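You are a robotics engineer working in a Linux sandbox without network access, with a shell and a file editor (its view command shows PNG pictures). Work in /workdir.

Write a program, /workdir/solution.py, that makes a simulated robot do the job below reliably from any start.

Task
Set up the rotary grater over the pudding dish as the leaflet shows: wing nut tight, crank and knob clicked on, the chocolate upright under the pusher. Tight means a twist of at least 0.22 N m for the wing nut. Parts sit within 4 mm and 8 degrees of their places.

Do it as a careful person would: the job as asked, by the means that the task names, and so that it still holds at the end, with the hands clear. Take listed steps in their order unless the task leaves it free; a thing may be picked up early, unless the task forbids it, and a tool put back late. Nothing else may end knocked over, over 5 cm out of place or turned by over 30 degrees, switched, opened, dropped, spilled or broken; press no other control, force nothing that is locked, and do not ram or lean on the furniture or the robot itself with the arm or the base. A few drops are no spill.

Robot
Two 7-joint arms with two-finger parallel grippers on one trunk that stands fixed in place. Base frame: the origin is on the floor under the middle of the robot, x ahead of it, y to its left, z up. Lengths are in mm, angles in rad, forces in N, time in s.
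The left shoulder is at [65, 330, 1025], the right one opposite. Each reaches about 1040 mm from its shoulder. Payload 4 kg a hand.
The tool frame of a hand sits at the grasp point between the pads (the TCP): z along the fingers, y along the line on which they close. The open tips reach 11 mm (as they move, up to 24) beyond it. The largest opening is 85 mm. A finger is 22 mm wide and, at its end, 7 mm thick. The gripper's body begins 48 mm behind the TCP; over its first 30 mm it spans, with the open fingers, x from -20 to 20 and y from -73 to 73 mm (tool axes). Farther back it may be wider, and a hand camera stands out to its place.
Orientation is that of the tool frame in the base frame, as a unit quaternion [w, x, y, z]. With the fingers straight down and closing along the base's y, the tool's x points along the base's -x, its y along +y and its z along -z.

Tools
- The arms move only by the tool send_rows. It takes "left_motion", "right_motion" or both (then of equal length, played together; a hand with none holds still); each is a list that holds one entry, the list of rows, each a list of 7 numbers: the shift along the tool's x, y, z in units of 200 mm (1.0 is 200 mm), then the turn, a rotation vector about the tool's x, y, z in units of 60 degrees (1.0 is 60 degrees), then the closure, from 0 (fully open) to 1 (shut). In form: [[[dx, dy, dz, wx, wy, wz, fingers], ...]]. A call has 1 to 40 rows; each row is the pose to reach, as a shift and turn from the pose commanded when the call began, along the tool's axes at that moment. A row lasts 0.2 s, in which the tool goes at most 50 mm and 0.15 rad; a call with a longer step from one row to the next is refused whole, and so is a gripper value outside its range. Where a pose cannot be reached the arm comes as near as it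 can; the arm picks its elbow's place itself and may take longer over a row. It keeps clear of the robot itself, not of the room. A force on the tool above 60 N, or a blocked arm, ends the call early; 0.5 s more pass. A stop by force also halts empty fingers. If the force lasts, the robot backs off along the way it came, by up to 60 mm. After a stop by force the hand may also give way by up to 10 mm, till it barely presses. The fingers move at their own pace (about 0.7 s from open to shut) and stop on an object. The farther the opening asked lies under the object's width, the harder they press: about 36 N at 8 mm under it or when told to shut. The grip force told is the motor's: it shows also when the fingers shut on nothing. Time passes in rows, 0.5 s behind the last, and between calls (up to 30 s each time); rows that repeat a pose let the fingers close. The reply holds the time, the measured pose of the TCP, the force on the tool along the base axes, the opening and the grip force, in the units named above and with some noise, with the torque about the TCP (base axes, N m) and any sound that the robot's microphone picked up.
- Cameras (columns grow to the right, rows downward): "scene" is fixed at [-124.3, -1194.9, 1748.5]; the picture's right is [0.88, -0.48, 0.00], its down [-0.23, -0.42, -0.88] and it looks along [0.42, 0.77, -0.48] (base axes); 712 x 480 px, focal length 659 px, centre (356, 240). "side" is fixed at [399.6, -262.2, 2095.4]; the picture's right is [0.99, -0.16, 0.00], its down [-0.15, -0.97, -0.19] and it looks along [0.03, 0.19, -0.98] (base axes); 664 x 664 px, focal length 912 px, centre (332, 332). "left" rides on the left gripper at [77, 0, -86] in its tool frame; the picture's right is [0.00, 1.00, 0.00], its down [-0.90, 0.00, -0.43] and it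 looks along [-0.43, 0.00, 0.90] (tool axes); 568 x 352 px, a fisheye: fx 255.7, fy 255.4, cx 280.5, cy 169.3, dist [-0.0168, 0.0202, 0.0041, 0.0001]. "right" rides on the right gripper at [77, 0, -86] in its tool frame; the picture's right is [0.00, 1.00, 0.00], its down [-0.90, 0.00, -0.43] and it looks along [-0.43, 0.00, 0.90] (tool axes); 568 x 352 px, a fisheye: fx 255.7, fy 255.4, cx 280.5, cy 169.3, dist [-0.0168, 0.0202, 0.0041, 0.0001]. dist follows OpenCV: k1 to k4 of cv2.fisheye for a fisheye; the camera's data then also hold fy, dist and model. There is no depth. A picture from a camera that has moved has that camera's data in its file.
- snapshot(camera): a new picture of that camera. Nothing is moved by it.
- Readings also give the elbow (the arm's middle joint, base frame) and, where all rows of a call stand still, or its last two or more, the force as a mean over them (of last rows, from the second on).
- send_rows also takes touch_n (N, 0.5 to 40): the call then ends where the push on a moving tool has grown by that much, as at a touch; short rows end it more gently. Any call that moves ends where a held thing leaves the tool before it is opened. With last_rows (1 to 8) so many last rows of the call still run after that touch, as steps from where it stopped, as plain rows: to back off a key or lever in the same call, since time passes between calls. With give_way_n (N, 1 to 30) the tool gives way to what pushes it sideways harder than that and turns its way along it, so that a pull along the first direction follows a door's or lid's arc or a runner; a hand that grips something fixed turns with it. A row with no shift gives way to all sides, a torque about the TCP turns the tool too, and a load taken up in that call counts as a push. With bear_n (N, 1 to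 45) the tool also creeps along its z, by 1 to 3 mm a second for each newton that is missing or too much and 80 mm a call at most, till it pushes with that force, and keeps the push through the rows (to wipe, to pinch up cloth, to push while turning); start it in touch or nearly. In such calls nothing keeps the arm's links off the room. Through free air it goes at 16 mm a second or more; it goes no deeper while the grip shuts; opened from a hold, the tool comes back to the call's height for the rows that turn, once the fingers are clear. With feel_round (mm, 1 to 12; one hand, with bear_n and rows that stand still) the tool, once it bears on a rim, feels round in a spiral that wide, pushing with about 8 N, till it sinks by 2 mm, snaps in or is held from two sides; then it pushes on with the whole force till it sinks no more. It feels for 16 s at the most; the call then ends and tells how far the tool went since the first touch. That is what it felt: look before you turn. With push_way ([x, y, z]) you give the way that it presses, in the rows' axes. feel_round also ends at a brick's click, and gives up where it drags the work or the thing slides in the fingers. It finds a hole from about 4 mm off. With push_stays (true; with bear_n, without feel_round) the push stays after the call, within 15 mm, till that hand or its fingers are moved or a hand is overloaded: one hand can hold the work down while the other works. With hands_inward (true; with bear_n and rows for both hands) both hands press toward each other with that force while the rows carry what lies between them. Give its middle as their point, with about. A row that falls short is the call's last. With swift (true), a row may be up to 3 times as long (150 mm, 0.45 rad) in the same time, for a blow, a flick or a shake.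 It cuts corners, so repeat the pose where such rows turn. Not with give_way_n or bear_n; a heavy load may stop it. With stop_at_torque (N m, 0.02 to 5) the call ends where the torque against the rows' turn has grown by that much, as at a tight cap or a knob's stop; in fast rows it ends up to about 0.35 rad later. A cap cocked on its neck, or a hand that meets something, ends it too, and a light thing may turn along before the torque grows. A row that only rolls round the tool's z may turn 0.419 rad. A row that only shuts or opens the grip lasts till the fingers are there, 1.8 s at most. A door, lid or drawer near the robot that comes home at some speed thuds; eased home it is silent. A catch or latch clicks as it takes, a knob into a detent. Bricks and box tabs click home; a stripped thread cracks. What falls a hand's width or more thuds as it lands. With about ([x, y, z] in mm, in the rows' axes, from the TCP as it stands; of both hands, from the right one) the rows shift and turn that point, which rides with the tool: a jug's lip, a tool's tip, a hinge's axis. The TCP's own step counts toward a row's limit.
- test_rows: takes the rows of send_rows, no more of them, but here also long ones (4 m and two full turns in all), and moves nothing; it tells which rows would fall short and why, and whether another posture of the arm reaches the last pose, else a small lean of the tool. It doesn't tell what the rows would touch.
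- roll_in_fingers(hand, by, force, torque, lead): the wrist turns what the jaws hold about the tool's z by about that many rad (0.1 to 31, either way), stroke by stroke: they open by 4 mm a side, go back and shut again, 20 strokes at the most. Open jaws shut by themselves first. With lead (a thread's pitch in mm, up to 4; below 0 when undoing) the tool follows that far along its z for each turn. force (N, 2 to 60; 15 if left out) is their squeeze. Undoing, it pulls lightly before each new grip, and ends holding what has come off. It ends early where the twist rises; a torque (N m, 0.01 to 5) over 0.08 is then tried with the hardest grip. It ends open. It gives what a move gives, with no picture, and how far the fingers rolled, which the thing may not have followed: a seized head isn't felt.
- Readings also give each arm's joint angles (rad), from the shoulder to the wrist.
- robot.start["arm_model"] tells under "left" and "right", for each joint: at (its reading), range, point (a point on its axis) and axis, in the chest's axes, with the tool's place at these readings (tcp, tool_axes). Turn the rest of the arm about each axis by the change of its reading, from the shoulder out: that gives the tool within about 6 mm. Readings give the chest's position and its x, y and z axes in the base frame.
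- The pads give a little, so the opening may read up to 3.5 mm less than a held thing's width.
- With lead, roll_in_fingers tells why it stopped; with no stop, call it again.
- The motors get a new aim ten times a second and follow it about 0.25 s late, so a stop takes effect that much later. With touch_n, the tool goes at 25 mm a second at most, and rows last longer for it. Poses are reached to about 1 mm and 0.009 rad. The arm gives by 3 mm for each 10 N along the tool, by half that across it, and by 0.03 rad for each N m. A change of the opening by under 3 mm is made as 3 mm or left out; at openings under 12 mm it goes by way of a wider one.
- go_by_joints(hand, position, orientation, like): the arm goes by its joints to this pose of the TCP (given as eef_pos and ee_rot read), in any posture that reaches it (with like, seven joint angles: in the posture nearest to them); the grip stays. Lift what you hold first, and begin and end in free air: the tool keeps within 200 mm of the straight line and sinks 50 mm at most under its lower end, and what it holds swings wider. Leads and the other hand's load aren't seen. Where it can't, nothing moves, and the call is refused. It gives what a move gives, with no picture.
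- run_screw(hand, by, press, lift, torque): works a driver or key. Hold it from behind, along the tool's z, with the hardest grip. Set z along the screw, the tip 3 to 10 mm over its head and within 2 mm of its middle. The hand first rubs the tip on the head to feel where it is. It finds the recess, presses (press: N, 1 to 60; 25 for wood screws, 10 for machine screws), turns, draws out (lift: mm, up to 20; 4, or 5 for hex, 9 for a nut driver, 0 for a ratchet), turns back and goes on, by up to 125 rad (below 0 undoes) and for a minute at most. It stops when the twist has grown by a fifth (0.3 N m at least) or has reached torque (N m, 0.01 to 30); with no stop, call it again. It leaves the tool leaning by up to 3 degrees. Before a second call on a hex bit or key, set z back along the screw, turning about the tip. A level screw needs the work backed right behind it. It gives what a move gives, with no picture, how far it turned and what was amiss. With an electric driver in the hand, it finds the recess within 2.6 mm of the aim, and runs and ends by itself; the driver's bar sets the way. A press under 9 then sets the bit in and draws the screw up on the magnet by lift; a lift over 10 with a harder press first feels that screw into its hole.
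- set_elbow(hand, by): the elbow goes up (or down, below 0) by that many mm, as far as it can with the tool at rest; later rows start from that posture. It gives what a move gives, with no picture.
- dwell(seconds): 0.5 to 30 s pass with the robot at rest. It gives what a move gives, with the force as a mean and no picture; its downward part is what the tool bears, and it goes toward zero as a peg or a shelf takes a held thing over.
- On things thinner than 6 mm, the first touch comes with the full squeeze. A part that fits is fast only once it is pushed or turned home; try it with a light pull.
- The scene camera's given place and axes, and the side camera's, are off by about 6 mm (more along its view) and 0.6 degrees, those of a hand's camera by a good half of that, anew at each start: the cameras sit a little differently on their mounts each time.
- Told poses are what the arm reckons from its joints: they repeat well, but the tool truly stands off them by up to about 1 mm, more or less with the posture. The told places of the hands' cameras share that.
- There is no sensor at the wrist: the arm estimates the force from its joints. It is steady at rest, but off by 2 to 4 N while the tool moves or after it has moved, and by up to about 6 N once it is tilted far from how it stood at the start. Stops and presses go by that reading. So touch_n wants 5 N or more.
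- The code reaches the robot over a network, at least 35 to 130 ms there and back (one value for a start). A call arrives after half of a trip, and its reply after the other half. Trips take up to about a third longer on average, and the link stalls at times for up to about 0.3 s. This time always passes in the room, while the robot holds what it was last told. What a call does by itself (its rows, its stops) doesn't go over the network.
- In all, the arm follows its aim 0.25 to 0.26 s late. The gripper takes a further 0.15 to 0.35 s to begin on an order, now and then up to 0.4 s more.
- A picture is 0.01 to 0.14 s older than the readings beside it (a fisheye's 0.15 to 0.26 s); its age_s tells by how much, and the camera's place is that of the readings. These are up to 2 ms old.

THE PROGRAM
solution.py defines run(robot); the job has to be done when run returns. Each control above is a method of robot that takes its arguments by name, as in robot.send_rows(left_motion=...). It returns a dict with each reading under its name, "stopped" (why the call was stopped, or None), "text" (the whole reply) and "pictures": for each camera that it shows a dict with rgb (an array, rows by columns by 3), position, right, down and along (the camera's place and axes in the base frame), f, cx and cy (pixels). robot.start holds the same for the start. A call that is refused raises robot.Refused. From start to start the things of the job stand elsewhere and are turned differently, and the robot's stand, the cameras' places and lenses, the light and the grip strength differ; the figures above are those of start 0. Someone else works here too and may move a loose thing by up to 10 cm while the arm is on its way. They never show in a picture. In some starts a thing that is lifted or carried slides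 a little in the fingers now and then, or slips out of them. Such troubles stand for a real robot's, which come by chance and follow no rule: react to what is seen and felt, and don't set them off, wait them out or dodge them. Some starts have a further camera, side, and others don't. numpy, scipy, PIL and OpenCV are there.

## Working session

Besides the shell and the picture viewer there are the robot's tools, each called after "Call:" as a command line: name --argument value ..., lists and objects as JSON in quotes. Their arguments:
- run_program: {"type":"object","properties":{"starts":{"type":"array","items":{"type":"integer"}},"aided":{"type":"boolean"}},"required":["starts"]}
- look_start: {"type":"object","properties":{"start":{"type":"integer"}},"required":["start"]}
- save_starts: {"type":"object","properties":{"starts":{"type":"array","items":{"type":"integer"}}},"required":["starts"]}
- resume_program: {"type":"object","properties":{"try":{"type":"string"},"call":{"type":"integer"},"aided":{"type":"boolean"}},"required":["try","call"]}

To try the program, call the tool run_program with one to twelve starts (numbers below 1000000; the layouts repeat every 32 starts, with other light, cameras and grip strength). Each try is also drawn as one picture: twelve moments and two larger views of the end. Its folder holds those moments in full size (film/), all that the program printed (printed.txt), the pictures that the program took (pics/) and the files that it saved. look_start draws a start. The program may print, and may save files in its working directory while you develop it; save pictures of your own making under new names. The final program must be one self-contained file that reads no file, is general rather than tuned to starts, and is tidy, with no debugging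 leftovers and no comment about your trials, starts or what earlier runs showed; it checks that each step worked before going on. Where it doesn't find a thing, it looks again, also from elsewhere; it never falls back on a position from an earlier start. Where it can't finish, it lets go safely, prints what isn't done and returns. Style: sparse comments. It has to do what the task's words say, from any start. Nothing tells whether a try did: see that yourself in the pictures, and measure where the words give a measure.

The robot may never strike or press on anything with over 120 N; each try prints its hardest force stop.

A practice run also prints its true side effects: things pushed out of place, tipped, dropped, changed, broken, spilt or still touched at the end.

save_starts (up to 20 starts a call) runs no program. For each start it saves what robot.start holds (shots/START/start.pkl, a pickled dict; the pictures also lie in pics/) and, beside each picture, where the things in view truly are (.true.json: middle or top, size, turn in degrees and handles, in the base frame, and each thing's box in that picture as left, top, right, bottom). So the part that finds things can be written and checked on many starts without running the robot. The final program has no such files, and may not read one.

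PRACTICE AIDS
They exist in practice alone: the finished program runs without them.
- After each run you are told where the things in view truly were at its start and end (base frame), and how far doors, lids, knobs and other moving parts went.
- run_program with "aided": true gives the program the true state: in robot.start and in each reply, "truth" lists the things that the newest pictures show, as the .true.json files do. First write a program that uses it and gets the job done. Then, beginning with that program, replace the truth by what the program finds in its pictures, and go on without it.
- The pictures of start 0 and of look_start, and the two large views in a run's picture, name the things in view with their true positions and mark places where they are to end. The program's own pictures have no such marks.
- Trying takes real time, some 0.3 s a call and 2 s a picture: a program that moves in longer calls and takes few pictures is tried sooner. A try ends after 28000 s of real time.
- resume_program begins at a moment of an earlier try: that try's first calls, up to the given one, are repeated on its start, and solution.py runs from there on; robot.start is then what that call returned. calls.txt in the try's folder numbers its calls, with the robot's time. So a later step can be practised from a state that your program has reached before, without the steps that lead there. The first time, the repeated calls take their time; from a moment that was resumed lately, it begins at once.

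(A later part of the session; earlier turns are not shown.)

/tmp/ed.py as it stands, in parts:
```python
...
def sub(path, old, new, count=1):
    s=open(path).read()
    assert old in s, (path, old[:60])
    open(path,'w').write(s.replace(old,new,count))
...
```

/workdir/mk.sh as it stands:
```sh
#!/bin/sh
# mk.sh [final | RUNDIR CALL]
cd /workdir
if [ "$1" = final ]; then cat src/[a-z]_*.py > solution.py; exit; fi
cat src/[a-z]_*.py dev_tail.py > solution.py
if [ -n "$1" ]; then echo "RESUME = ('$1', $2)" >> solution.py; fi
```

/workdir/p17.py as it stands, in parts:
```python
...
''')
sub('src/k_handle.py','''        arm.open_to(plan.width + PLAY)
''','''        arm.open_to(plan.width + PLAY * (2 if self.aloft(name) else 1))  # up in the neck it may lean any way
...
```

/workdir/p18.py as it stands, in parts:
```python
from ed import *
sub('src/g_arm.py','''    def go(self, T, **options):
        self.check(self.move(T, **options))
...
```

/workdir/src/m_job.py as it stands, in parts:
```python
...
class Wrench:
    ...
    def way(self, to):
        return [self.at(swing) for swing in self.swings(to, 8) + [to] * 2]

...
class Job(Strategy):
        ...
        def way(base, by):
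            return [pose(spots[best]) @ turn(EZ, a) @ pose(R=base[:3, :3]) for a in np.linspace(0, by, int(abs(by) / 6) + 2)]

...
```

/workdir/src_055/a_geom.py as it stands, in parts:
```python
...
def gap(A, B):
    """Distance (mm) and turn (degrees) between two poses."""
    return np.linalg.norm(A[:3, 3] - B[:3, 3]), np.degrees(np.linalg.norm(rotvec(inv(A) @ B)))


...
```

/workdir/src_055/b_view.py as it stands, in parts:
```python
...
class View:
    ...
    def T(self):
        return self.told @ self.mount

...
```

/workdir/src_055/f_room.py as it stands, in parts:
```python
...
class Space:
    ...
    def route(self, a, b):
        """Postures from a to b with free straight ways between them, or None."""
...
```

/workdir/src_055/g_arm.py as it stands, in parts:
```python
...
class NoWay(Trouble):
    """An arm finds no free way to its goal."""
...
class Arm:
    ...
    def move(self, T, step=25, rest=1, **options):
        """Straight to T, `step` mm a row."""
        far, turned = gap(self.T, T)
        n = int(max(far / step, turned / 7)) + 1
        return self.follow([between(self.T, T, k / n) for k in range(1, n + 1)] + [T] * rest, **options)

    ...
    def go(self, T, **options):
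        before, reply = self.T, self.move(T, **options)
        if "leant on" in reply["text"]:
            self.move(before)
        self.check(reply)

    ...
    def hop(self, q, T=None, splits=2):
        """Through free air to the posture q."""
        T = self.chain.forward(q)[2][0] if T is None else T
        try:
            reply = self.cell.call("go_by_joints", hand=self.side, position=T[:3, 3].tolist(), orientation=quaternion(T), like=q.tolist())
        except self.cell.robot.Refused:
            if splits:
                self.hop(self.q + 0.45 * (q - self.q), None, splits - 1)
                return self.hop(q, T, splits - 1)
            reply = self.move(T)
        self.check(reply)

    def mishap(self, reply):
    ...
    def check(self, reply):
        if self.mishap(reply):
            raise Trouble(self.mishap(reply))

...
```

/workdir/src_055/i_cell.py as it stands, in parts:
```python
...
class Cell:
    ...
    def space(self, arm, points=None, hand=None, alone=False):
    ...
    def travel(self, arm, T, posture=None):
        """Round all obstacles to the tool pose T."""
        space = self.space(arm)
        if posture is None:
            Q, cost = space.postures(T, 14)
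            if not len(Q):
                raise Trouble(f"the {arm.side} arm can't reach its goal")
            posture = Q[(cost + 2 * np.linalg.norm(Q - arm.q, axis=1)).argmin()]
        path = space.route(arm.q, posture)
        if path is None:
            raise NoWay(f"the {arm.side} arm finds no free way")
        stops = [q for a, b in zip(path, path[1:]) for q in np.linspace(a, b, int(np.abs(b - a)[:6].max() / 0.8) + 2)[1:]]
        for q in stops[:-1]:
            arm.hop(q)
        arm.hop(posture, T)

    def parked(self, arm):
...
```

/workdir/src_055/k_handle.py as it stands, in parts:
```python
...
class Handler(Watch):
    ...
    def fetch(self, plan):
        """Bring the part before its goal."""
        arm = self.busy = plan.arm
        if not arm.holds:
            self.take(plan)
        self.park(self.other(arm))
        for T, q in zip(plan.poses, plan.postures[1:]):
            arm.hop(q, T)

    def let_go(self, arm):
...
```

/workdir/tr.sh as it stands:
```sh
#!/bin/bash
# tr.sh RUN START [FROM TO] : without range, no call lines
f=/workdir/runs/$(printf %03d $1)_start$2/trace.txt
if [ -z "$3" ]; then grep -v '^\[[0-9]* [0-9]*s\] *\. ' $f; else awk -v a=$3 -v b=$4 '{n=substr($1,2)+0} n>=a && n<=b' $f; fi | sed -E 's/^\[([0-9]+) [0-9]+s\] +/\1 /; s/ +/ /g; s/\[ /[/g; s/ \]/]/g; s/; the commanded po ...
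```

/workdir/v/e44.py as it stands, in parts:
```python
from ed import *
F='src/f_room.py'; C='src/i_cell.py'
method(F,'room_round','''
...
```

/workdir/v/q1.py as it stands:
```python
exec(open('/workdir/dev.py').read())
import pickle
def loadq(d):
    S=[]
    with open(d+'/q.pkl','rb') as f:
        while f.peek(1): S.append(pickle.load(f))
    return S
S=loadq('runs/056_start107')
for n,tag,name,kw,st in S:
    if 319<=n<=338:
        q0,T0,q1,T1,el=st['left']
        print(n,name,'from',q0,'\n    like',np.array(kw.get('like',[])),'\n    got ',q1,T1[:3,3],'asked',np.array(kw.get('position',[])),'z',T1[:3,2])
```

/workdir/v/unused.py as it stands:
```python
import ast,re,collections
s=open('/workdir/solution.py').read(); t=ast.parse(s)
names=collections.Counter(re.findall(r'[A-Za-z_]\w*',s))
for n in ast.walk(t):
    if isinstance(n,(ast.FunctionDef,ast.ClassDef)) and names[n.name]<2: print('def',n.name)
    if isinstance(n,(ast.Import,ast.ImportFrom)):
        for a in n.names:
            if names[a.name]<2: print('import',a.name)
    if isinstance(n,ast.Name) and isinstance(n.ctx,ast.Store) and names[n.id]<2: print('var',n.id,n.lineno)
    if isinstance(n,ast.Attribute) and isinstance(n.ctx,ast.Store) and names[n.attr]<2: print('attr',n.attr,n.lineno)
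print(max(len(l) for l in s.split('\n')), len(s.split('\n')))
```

```bash
cd /workdir && grep -n "\.hop(" src/*.py dry.py dev_tail.py stress.py | cut -c1-170; cat > p20.py <<'E'
from ed import sub
sub('src/g_arm.py','''        """Through free air to the posture q."""''','''        """Through free air to the posture q; false if the arm has strayed into another one, perhaps part of the way."""''')
sub('src/g_arm.py','''                self.hop(self.q + 0.45 * (q - self.q), None, splits - 1)
                return self.hop(q, T, splits - 1)
            reply = self.move(T)
        self.check(reply)
''','''                return self.hop(self.q + 0.45 * (q - self.q), None, splits - 1) and self.hop(q, T, splits - 1)
            reply = self.move(T)
        self.check(reply)
        return np.abs(self.q - q).max() < 0.4
''')
sub('src/i_cell.py','''        path = space.route(arm.q, posture)
        if path is None:
            raise NoWay(f"the {arm.side} arm finds no free way")
        stops = [q for a, b in zip(path, path[1:]) for q in np.linspace(a, b, int(np.abs(b - a)[:6].max() / 0.8) + 2)[1:]]
        for q in stops[:-1]:
            arm.hop(q)
        arm.hop(posture, T)
''','''        for _ in range(5):
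            path = space.route(arm.q, posture)
            if path is None:
                break
            stops = [q for a, b in zip(path, path[1:]) for q in np.linspace(a, b, int(np.abs(b - a)[:6].max() / 0.8) + 2)[1:]]
            if all(map(arm.hop, stops[:-1])) and arm.hop(posture, T) or max(gap(arm.T, T)) < 3:
                return
        raise NoWay(f"the {arm.side} arm finds no free way")
''')
sub('src/i_cell.py','"""Round all obstacles to the tool pose T."""','"""Round all obstacles to the tool pose T; the way is planned anew from where the arm strays from it."""')
sub('src/k_handle.py','''            arm.hop(q, T)
''','''            if not arm.hop(q, T):
                arm.go(T)
''')
E
./py p20.py; sed -n 1,60p dry.py | grep -n "hop\|go_by" ; grep -n "^_wrap\|_wrap(" dev_tail.py | cut -c1-260
```

```text
src/g_arm.py:78:                self.hop(self.q + 0.45 * (q - self.q), None, splits - 1)
src/g_arm.py:79:                return self.hop(q, T, splits - 1)
src/i_cell.py:74:            arm.hop(q)
src/i_cell.py:75:        arm.hop(posture, T)
src/k_handle.py:46:            arm.hop(q, T)
20:            if name=='go_by_joints':
54:def _wrap(cls, name, tag=False, quiet=False):
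98:    if hasattr(Job, _n): _wrap(Job, _n)
100:    if hasattr(Job, _n): _wrap(Job, _n, True, _n == 'confirm')
101:for _n in ('locate', 'locate_assembly', 'locate_in_hand', 'sits', 'locate_crank', 'locate_wings', 'measure_chocolate', 'watch', 'shut_in'): _wrap(Job, _n, quiet=True)
```

```bash
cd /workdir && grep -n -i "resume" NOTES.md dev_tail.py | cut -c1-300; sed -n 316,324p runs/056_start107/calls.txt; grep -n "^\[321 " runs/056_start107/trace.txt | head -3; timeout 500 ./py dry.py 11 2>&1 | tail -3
```

```text
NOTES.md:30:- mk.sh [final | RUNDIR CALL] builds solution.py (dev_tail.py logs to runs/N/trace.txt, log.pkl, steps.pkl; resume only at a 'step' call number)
dev_tail.py:124:RESUME = FORCE = UNTIGHT = None
dev_tail.py:126:    if RESUME:
dev_tail.py:128:        d = glob.glob(f'/workdir/runs/{RESUME[0]}')[0]; S = []
dev_tail.py:131:        st = [s for s in S if s['n'] == RESUME[1]][-1]; _N[0] = st['n']
316 662.9 s send_rows
317 664.3 s send_rows
318 665.9 s send_rows
319 668.2 s send_rows
320 669.3 s dwell
321 669.4 s snapshot
322 677.7 s go_by_joints
323 684.5 s go_by_joints
324 689.4 s go_by_joints
390:[321 523s]     sits drum M(0.90,70.0)  moved [-0.5  0.4 -0.2] 0.8deg err [-1.9 -1.1  0.5] tilt 90 yaw 0.0
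391:[321 523s]  step
392:[321 523s]   next_move crank
== 11 28s 270 houR | wasL | nutR | tightR40 | disL | drum l c34 w52 lean 10/46 | craR | knoR | hopR | choL | pusR ['near6H@disL']
```

```bash
cd /workdir && ./mk.sh 056_start107 321 && tail -1 solution.py
```

```text
RESUME = ('056_start107', 321)
```

Call:
resume_program --try "056_start107" --call 321 --aided true

```text
start 107: the program ran to its end; ended at 1034 s after 222 calls; force stops 0; side effects: none; picture: runs/057_start107/film.png
truly, at the start (base frame, mm): grater base middle [487.0, 20.0, 927.0], turned -89.0 degrees; grater housing middle [392.0, 191.0, 965.0], turned -164.0 degrees; thick washer middle [674.0, 123.0, 904.0], turned -155.0 degrees; pudding dish middle [662.0, 211.0, 918.0], turned -166.0 degrees; grater drum middle [658.0, 40.0, 929.0], turned -64.0 degrees; grater hopper middle [461.0, -177.0, 920.0], turned -97.0 degrees; chocolate chunk middle [559.0, -149.0, 915.0], turned 116.0 degrees; grater pusher middle [642.0, -129.0, 928.0], turned 104.0 degrees; wing nut middle [406.0, -153.0, 909.0], turned 86.0 degrees; grater crank middle [601.0, -199.0, 915.0], turned -178.0 degrees; crank knob middle [585.0, -73.0, 912.0], turned 90.0 degrees; drum rest middle [656.0, 42.0, 906.0], turned -56.0 degrees; top left drawer unit drawer middle [578.0, 8.0, 780.0], slid to 0.0 (shut 0.0, open 470.0); small burner cap middle [569.0, -402.0, 931.0], turned -90.0 degrees; small burner crown middle [569.0, -402.0, 923.0], turned -90.0 degrees; front left knob middle [443.0, -474.0, 921.0], turned to 0.0 degrees (shut 0.0, open 160.0)
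truly, at the end (base frame, mm): grater base middle [486.0, 19.0, 927.0], turned -89.0 degrees; grater housing middle [481.0, -13.0, 983.0], turned -90.0 degrees; thick washer middle [445.0, -11.0, 929.0], turned 122.0 degrees; pudding dish middle [501.0, 57.0, 927.0], turned 62.0 degrees; grater drum middle [503.0, -12.0, 1007.0], turned -1.0 degrees; grater hopper middle [502.0, -10.0, 1057.0], turned -90.0 degrees; chocolate chunk middle [500.0, -9.0, 1045.0], turned 91.0 degrees; grater pusher middle [501.0, -10.0, 1088.0], turned 90.0 degrees; wing nut middle [444.0, -11.0, 942.0], turned 32.0 degrees; grater crank middle [504.0, -59.0, 984.0], turned -12.0 degrees; crank knob middle [505.0, -71.0, 957.0], turned 4.0 degrees; fridge door middle [311.0, 581.0, 1262.0], turned to 0.0 degrees (shut 0.0, open 112.0); oven mode dial middle [335.0, -379.0, 808.0], turned to 0.0 degrees (shut 0.0, open 270.0); front left knob middle [443.0, -474.0, 921.0], turned to 0.0 degrees (shut 0.0, open 160.0); back left knob middle [443.0, -527.0, 921.0], turned to 0.0 degrees (shut 0.0, open 160.0)
truly, parts that move: top left drawer unit drawer slides from 0 (shut) to 470 (open) mm: 0 at the start, 0 to 0 on the way, 0 at the end; front left knob turns from 0 (shut) to 160 (open) degrees: 0 at the start, 0 to 0 on the way, 0 at the end; oven mode dial turns from 0 (shut) to 270 (open) degrees: 0 at the start, 0 to 0 on the way, 0 at the end; back left knob turns from 0 (shut) to 160 (open) degrees: 0 at the start, 0 to 0 on the way, 0 at the end; fridge door turns from 0 (shut) to 112 (open) degrees: 0 at the start, 0 to 0 on the way, 0 at the end; second left drawer unit drawer slides from 0 (shut) to 470 (open) mm: 0 at the start, 0 to 0 on the way, 0 at the end
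the grater is set up
summary choc[-1.5 -2.  -0.7]
calls 541 real 707 loose set()
```

```bash
cd /workdir && W=150 ./tr.sh 57 107 321 334; sed -i 's/056_start107/057_start107/; s/319<=n<=338/322<=n<=330/' v/q1.py; ./py v/q1.py | cut -c1-150
```

```text
321 step
321 step
321 next_move crank
321 next_move -> <crank right c26 w25 lean 20/80 cam 0.5 n7 to [501.2 -46.1 1007.5]> True
321 seat <crank right c26 w25 lean 20/80 cam 0.5 n7 to [501.2 -46.1 1007.5]>
321 take <crank right c26 w25 lean 20/80 cam 0.5 n7 to [501.2 -46.1 1007.5]>
321 REFUSED go_by_joints it found no way there; nothing moved
322 . go_b l [546.6 75.7 1240.5] F [2.5 -1.2 -1.9] Mz 0.25 op 62.9 
322 REFUSED go_by_joints it found no way there; nothing moved
323 . go_b l [547.3 99. 1363.5] F [1.7 -2.8 -2.] Mz 0.62 op 62.9 
324 . go_b l [462.6 167.9 1356.1] F [2.7 -0.9 -1.7] Mz 0.41 op 62.9 
325 . go_b l [342.3 177.9 1246.1] F [3.1 -1.1 -1.3] Mz 0.36 op 62.9 
326 . go_b l [216.6 243.5 1168.8] F [1. -0.2 0.2] Mz 0.21 op 62.9 
327 . go_b l [214.4 245.5 1167.5] F [0.6 0. -0.6] Mz 0.04 op 62.9 
328 . go_b l [186.6 272.6 1156.8] F [2.6 0.8 -1.4] Mz 0.19 op 62.9 
329 . go_b l [149.6 300. 1150.2] F [2. -0.8 -0.4] Mz -0.01 op 62.9 
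330 . send r [150. -299.8 1150.2] F [0. 0.2 -0.6] Mz 0.07 op 37.3 
331 . go_b r [396.3 -215.2 1153.6] F [-1.4 0.4 -0.6] Mz -0.07 op 37.3 
332 . go_b r [626.1 -198.7 974.6] F [-0.4 2.1 -1.3] Mz -0.09 op 37.3 
333 . send r [625.6 -198.8 990.3] F [1. 0.9 -1.2] Mz 0.12 op 37.3 
322 go_by_joints from [-1.55 -1.31 -0.89  2.1   1.54 -1.48 -0.88] 
    like [-1.61 -1.24 -0.71  1.99  1.29 -1.27 -0.58] 
    got  [-1.56 -1.19 -0.76  1.99  1.31 -1.18 -0.55] [ 546.6   75.7 1240.5] asked [ 546.7    75.36 1240.04] z [ 0.95 -0.18 -0.25]
323 go_by_joints from [-1.56 -1.19 -0.76  1.99  1.31 -1.18 -0.55] 
    like [-1.61 -1.17 -0.63  1.93  1.17 -1.11 -0.4 ] 
    got  [-1.02 -0.6  -1.07  1.92  0.79 -0.19  0.53] [ 547.3   99.  1363.5] asked [ 547.25   99.01 1363.69] z [ 0.99 -0.13  0.02]
324 go_by_joints from [-1.02 -0.6  -1.07  1.92  0.79 -0.19  0.53] 
    like [-0.53 -0.58 -0.8   1.89  0.48  0.4   0.79] 
    got  [-0.52 -0.58 -0.8   1.89  0.5   0.4   0.78] [ 462.6  167.9 1356.1] asked [ 462.48  167.52 1355.83] z [ 0.99  0.08 -0.15]
325 go_by_joints from [-0.52 -0.58 -0.8   1.89  0.5   0.4   0.78] 
    like [-0.04 -0.56 -0.54  1.85  0.17  1.    1.05] 
    got  [-0.01 -0.56 -0.53  1.86  0.2   1.    1.02] [ 342.3  177.9 1246.1] asked [ 342.43  178.43 1245.99] z [ 0.78  0.   -0.63]
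326 go_by_joints from [-0.01 -0.56 -0.53  1.86  0.2   1.    1.02] 
    like [ 0.24 -0.55 -0.22  1.85  0.01  1.52  1.2 ] 
    got  [ 0.26 -0.55 -0.21  1.85  0.02  1.53  1.19] [ 216.6  243.5 1168.8] asked [ 216.84  243.78 1168.48] z [ 0.32 -0.01 -0.95]
327 go_by_joints from [ 0.26 -0.55 -0.21  1.85  0.02  1.53  1.19] 
    like [ 0.24 -0.55 -0.21  1.85  0.01  1.53  1.2 ] 
    got  [ 0.26 -0.55 -0.21  1.85  0.02  1.53  1.19] [ 214.4  245.5 1167.5] asked [ 214.62  245.5  1167.62] z [ 0.31 -0.01 -0.95]
328 go_by_joints from [ 0.26 -0.55 -0.21  1.85  0.02  1.53  1.19] 
    like [ 0.27 -0.54 -0.12  1.86  0.01  1.65  1.23] 
    got  [ 0.3  -0.55 -0.11  1.87  0.01  1.65  1.22] [ 186.6  272.6 1156.8] asked [ 187.12  272.48 1157.21] z [ 0.18 -0.   -0.98]
329 go_by_joints from [ 0.3  -0.55 -0.11  1.87  0.01  1.65  1.22] 
    like [ 0.31 -0.53 -0.    1.87  0.    1.8   1.26] 
    got  [ 0.31 -0.53 -0.    1.87  0.    1.8   1.26] [ 149.6  300.  1150.2] asked [ 150.  300. 1150.] z [ 0.  0. -1.]
330 send_rows from [ 0.31 -0.53 -0.    1.87  0.    1.8   1.26] 
    like [] 
    got  [ 0.3  -0.53 -0.01  1.87  0.    1.8   1.26] [ 149.9  299.9 1150.3] asked [] z [ 0.  0. -1.]
```

```bash
cd /workdir && ./mk.sh final && ./py v/unused.py; cp -r src src_058; cp solution.py final_058.py; grep -n "#" solution.py | grep -v "# -----" | cut -c1-190; grep -n -E "open\(|pickle|truth|imwrite|print\(" solution.py | cut -c1-160; head -24 solution.py
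```

```text
import numpy
def __add__
146 2499
620:# the ranges of redness and of lightness
640:    sheen = vec(0.15, 0) * over_plate(centre(name, T), at, 5)  # the red plate tints what lies on it
1150:# the tool's pose in the part, the width there, how far the pads may reach beyond, cost
1166:# in the leaflet's order: what a part sits on, its pose there, how far before that it starts its way in,
1167:# and how far short of it the part may stop when it has gone in
1183:# a pose for the part, its way out, a cost, and a line along which the fingers should not close, as long as that costs
1216:    if name == "chocolate":  # the fingers always come close to the hopper's rim; let go across the drum, it lands askew
1219:    if name == "nut":  # it bottoms after whole turns, and has to do so where the fingers can bear on its wings' faces
1741:                # depth shows only in the part's size, so a small change of it counts for nothing
1825:        arm.open_to(plan.width + PLAY * (2 if self.aloft(name) else 1))  # up in the neck it may lean any way
2240:            for T in [moved(arm.T, vec(*d, 0)) for d in circle(16, 8)]:  # seen from all round, only its top stays sharp
2310:            if on_tips:  # under load the wing tips slide on the pads
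2422:            self.loose -= {name} - {"chocolate"}  # chocolate that has dropped in may lie any way, and comes out again
2470:                print("trying again:", trouble)
2488:        print("not done: " + "; ".join(undone) if undone else "the grater is set up")
2496:        print("giving up:", reason)
from collections import Counter, defaultdict, namedtuple
from contextlib import suppress
from functools import cache, cached_property
from itertools import islice, product

import cv2
import numpy as np
from scipy.spatial import ConvexHull, cKDTree
from scipy.spatial.distance import cdist
from scipy.spatial.transform import Rotation

EX, EY, EZ = np.eye(3)


# ---------------------------------------------------------------- poses

def vec(*v):
    return np.array(v, float)


def unit(v):
    return v / (np.linalg.norm(v, axis=-1, keepdims=True) + 1e-12)
```

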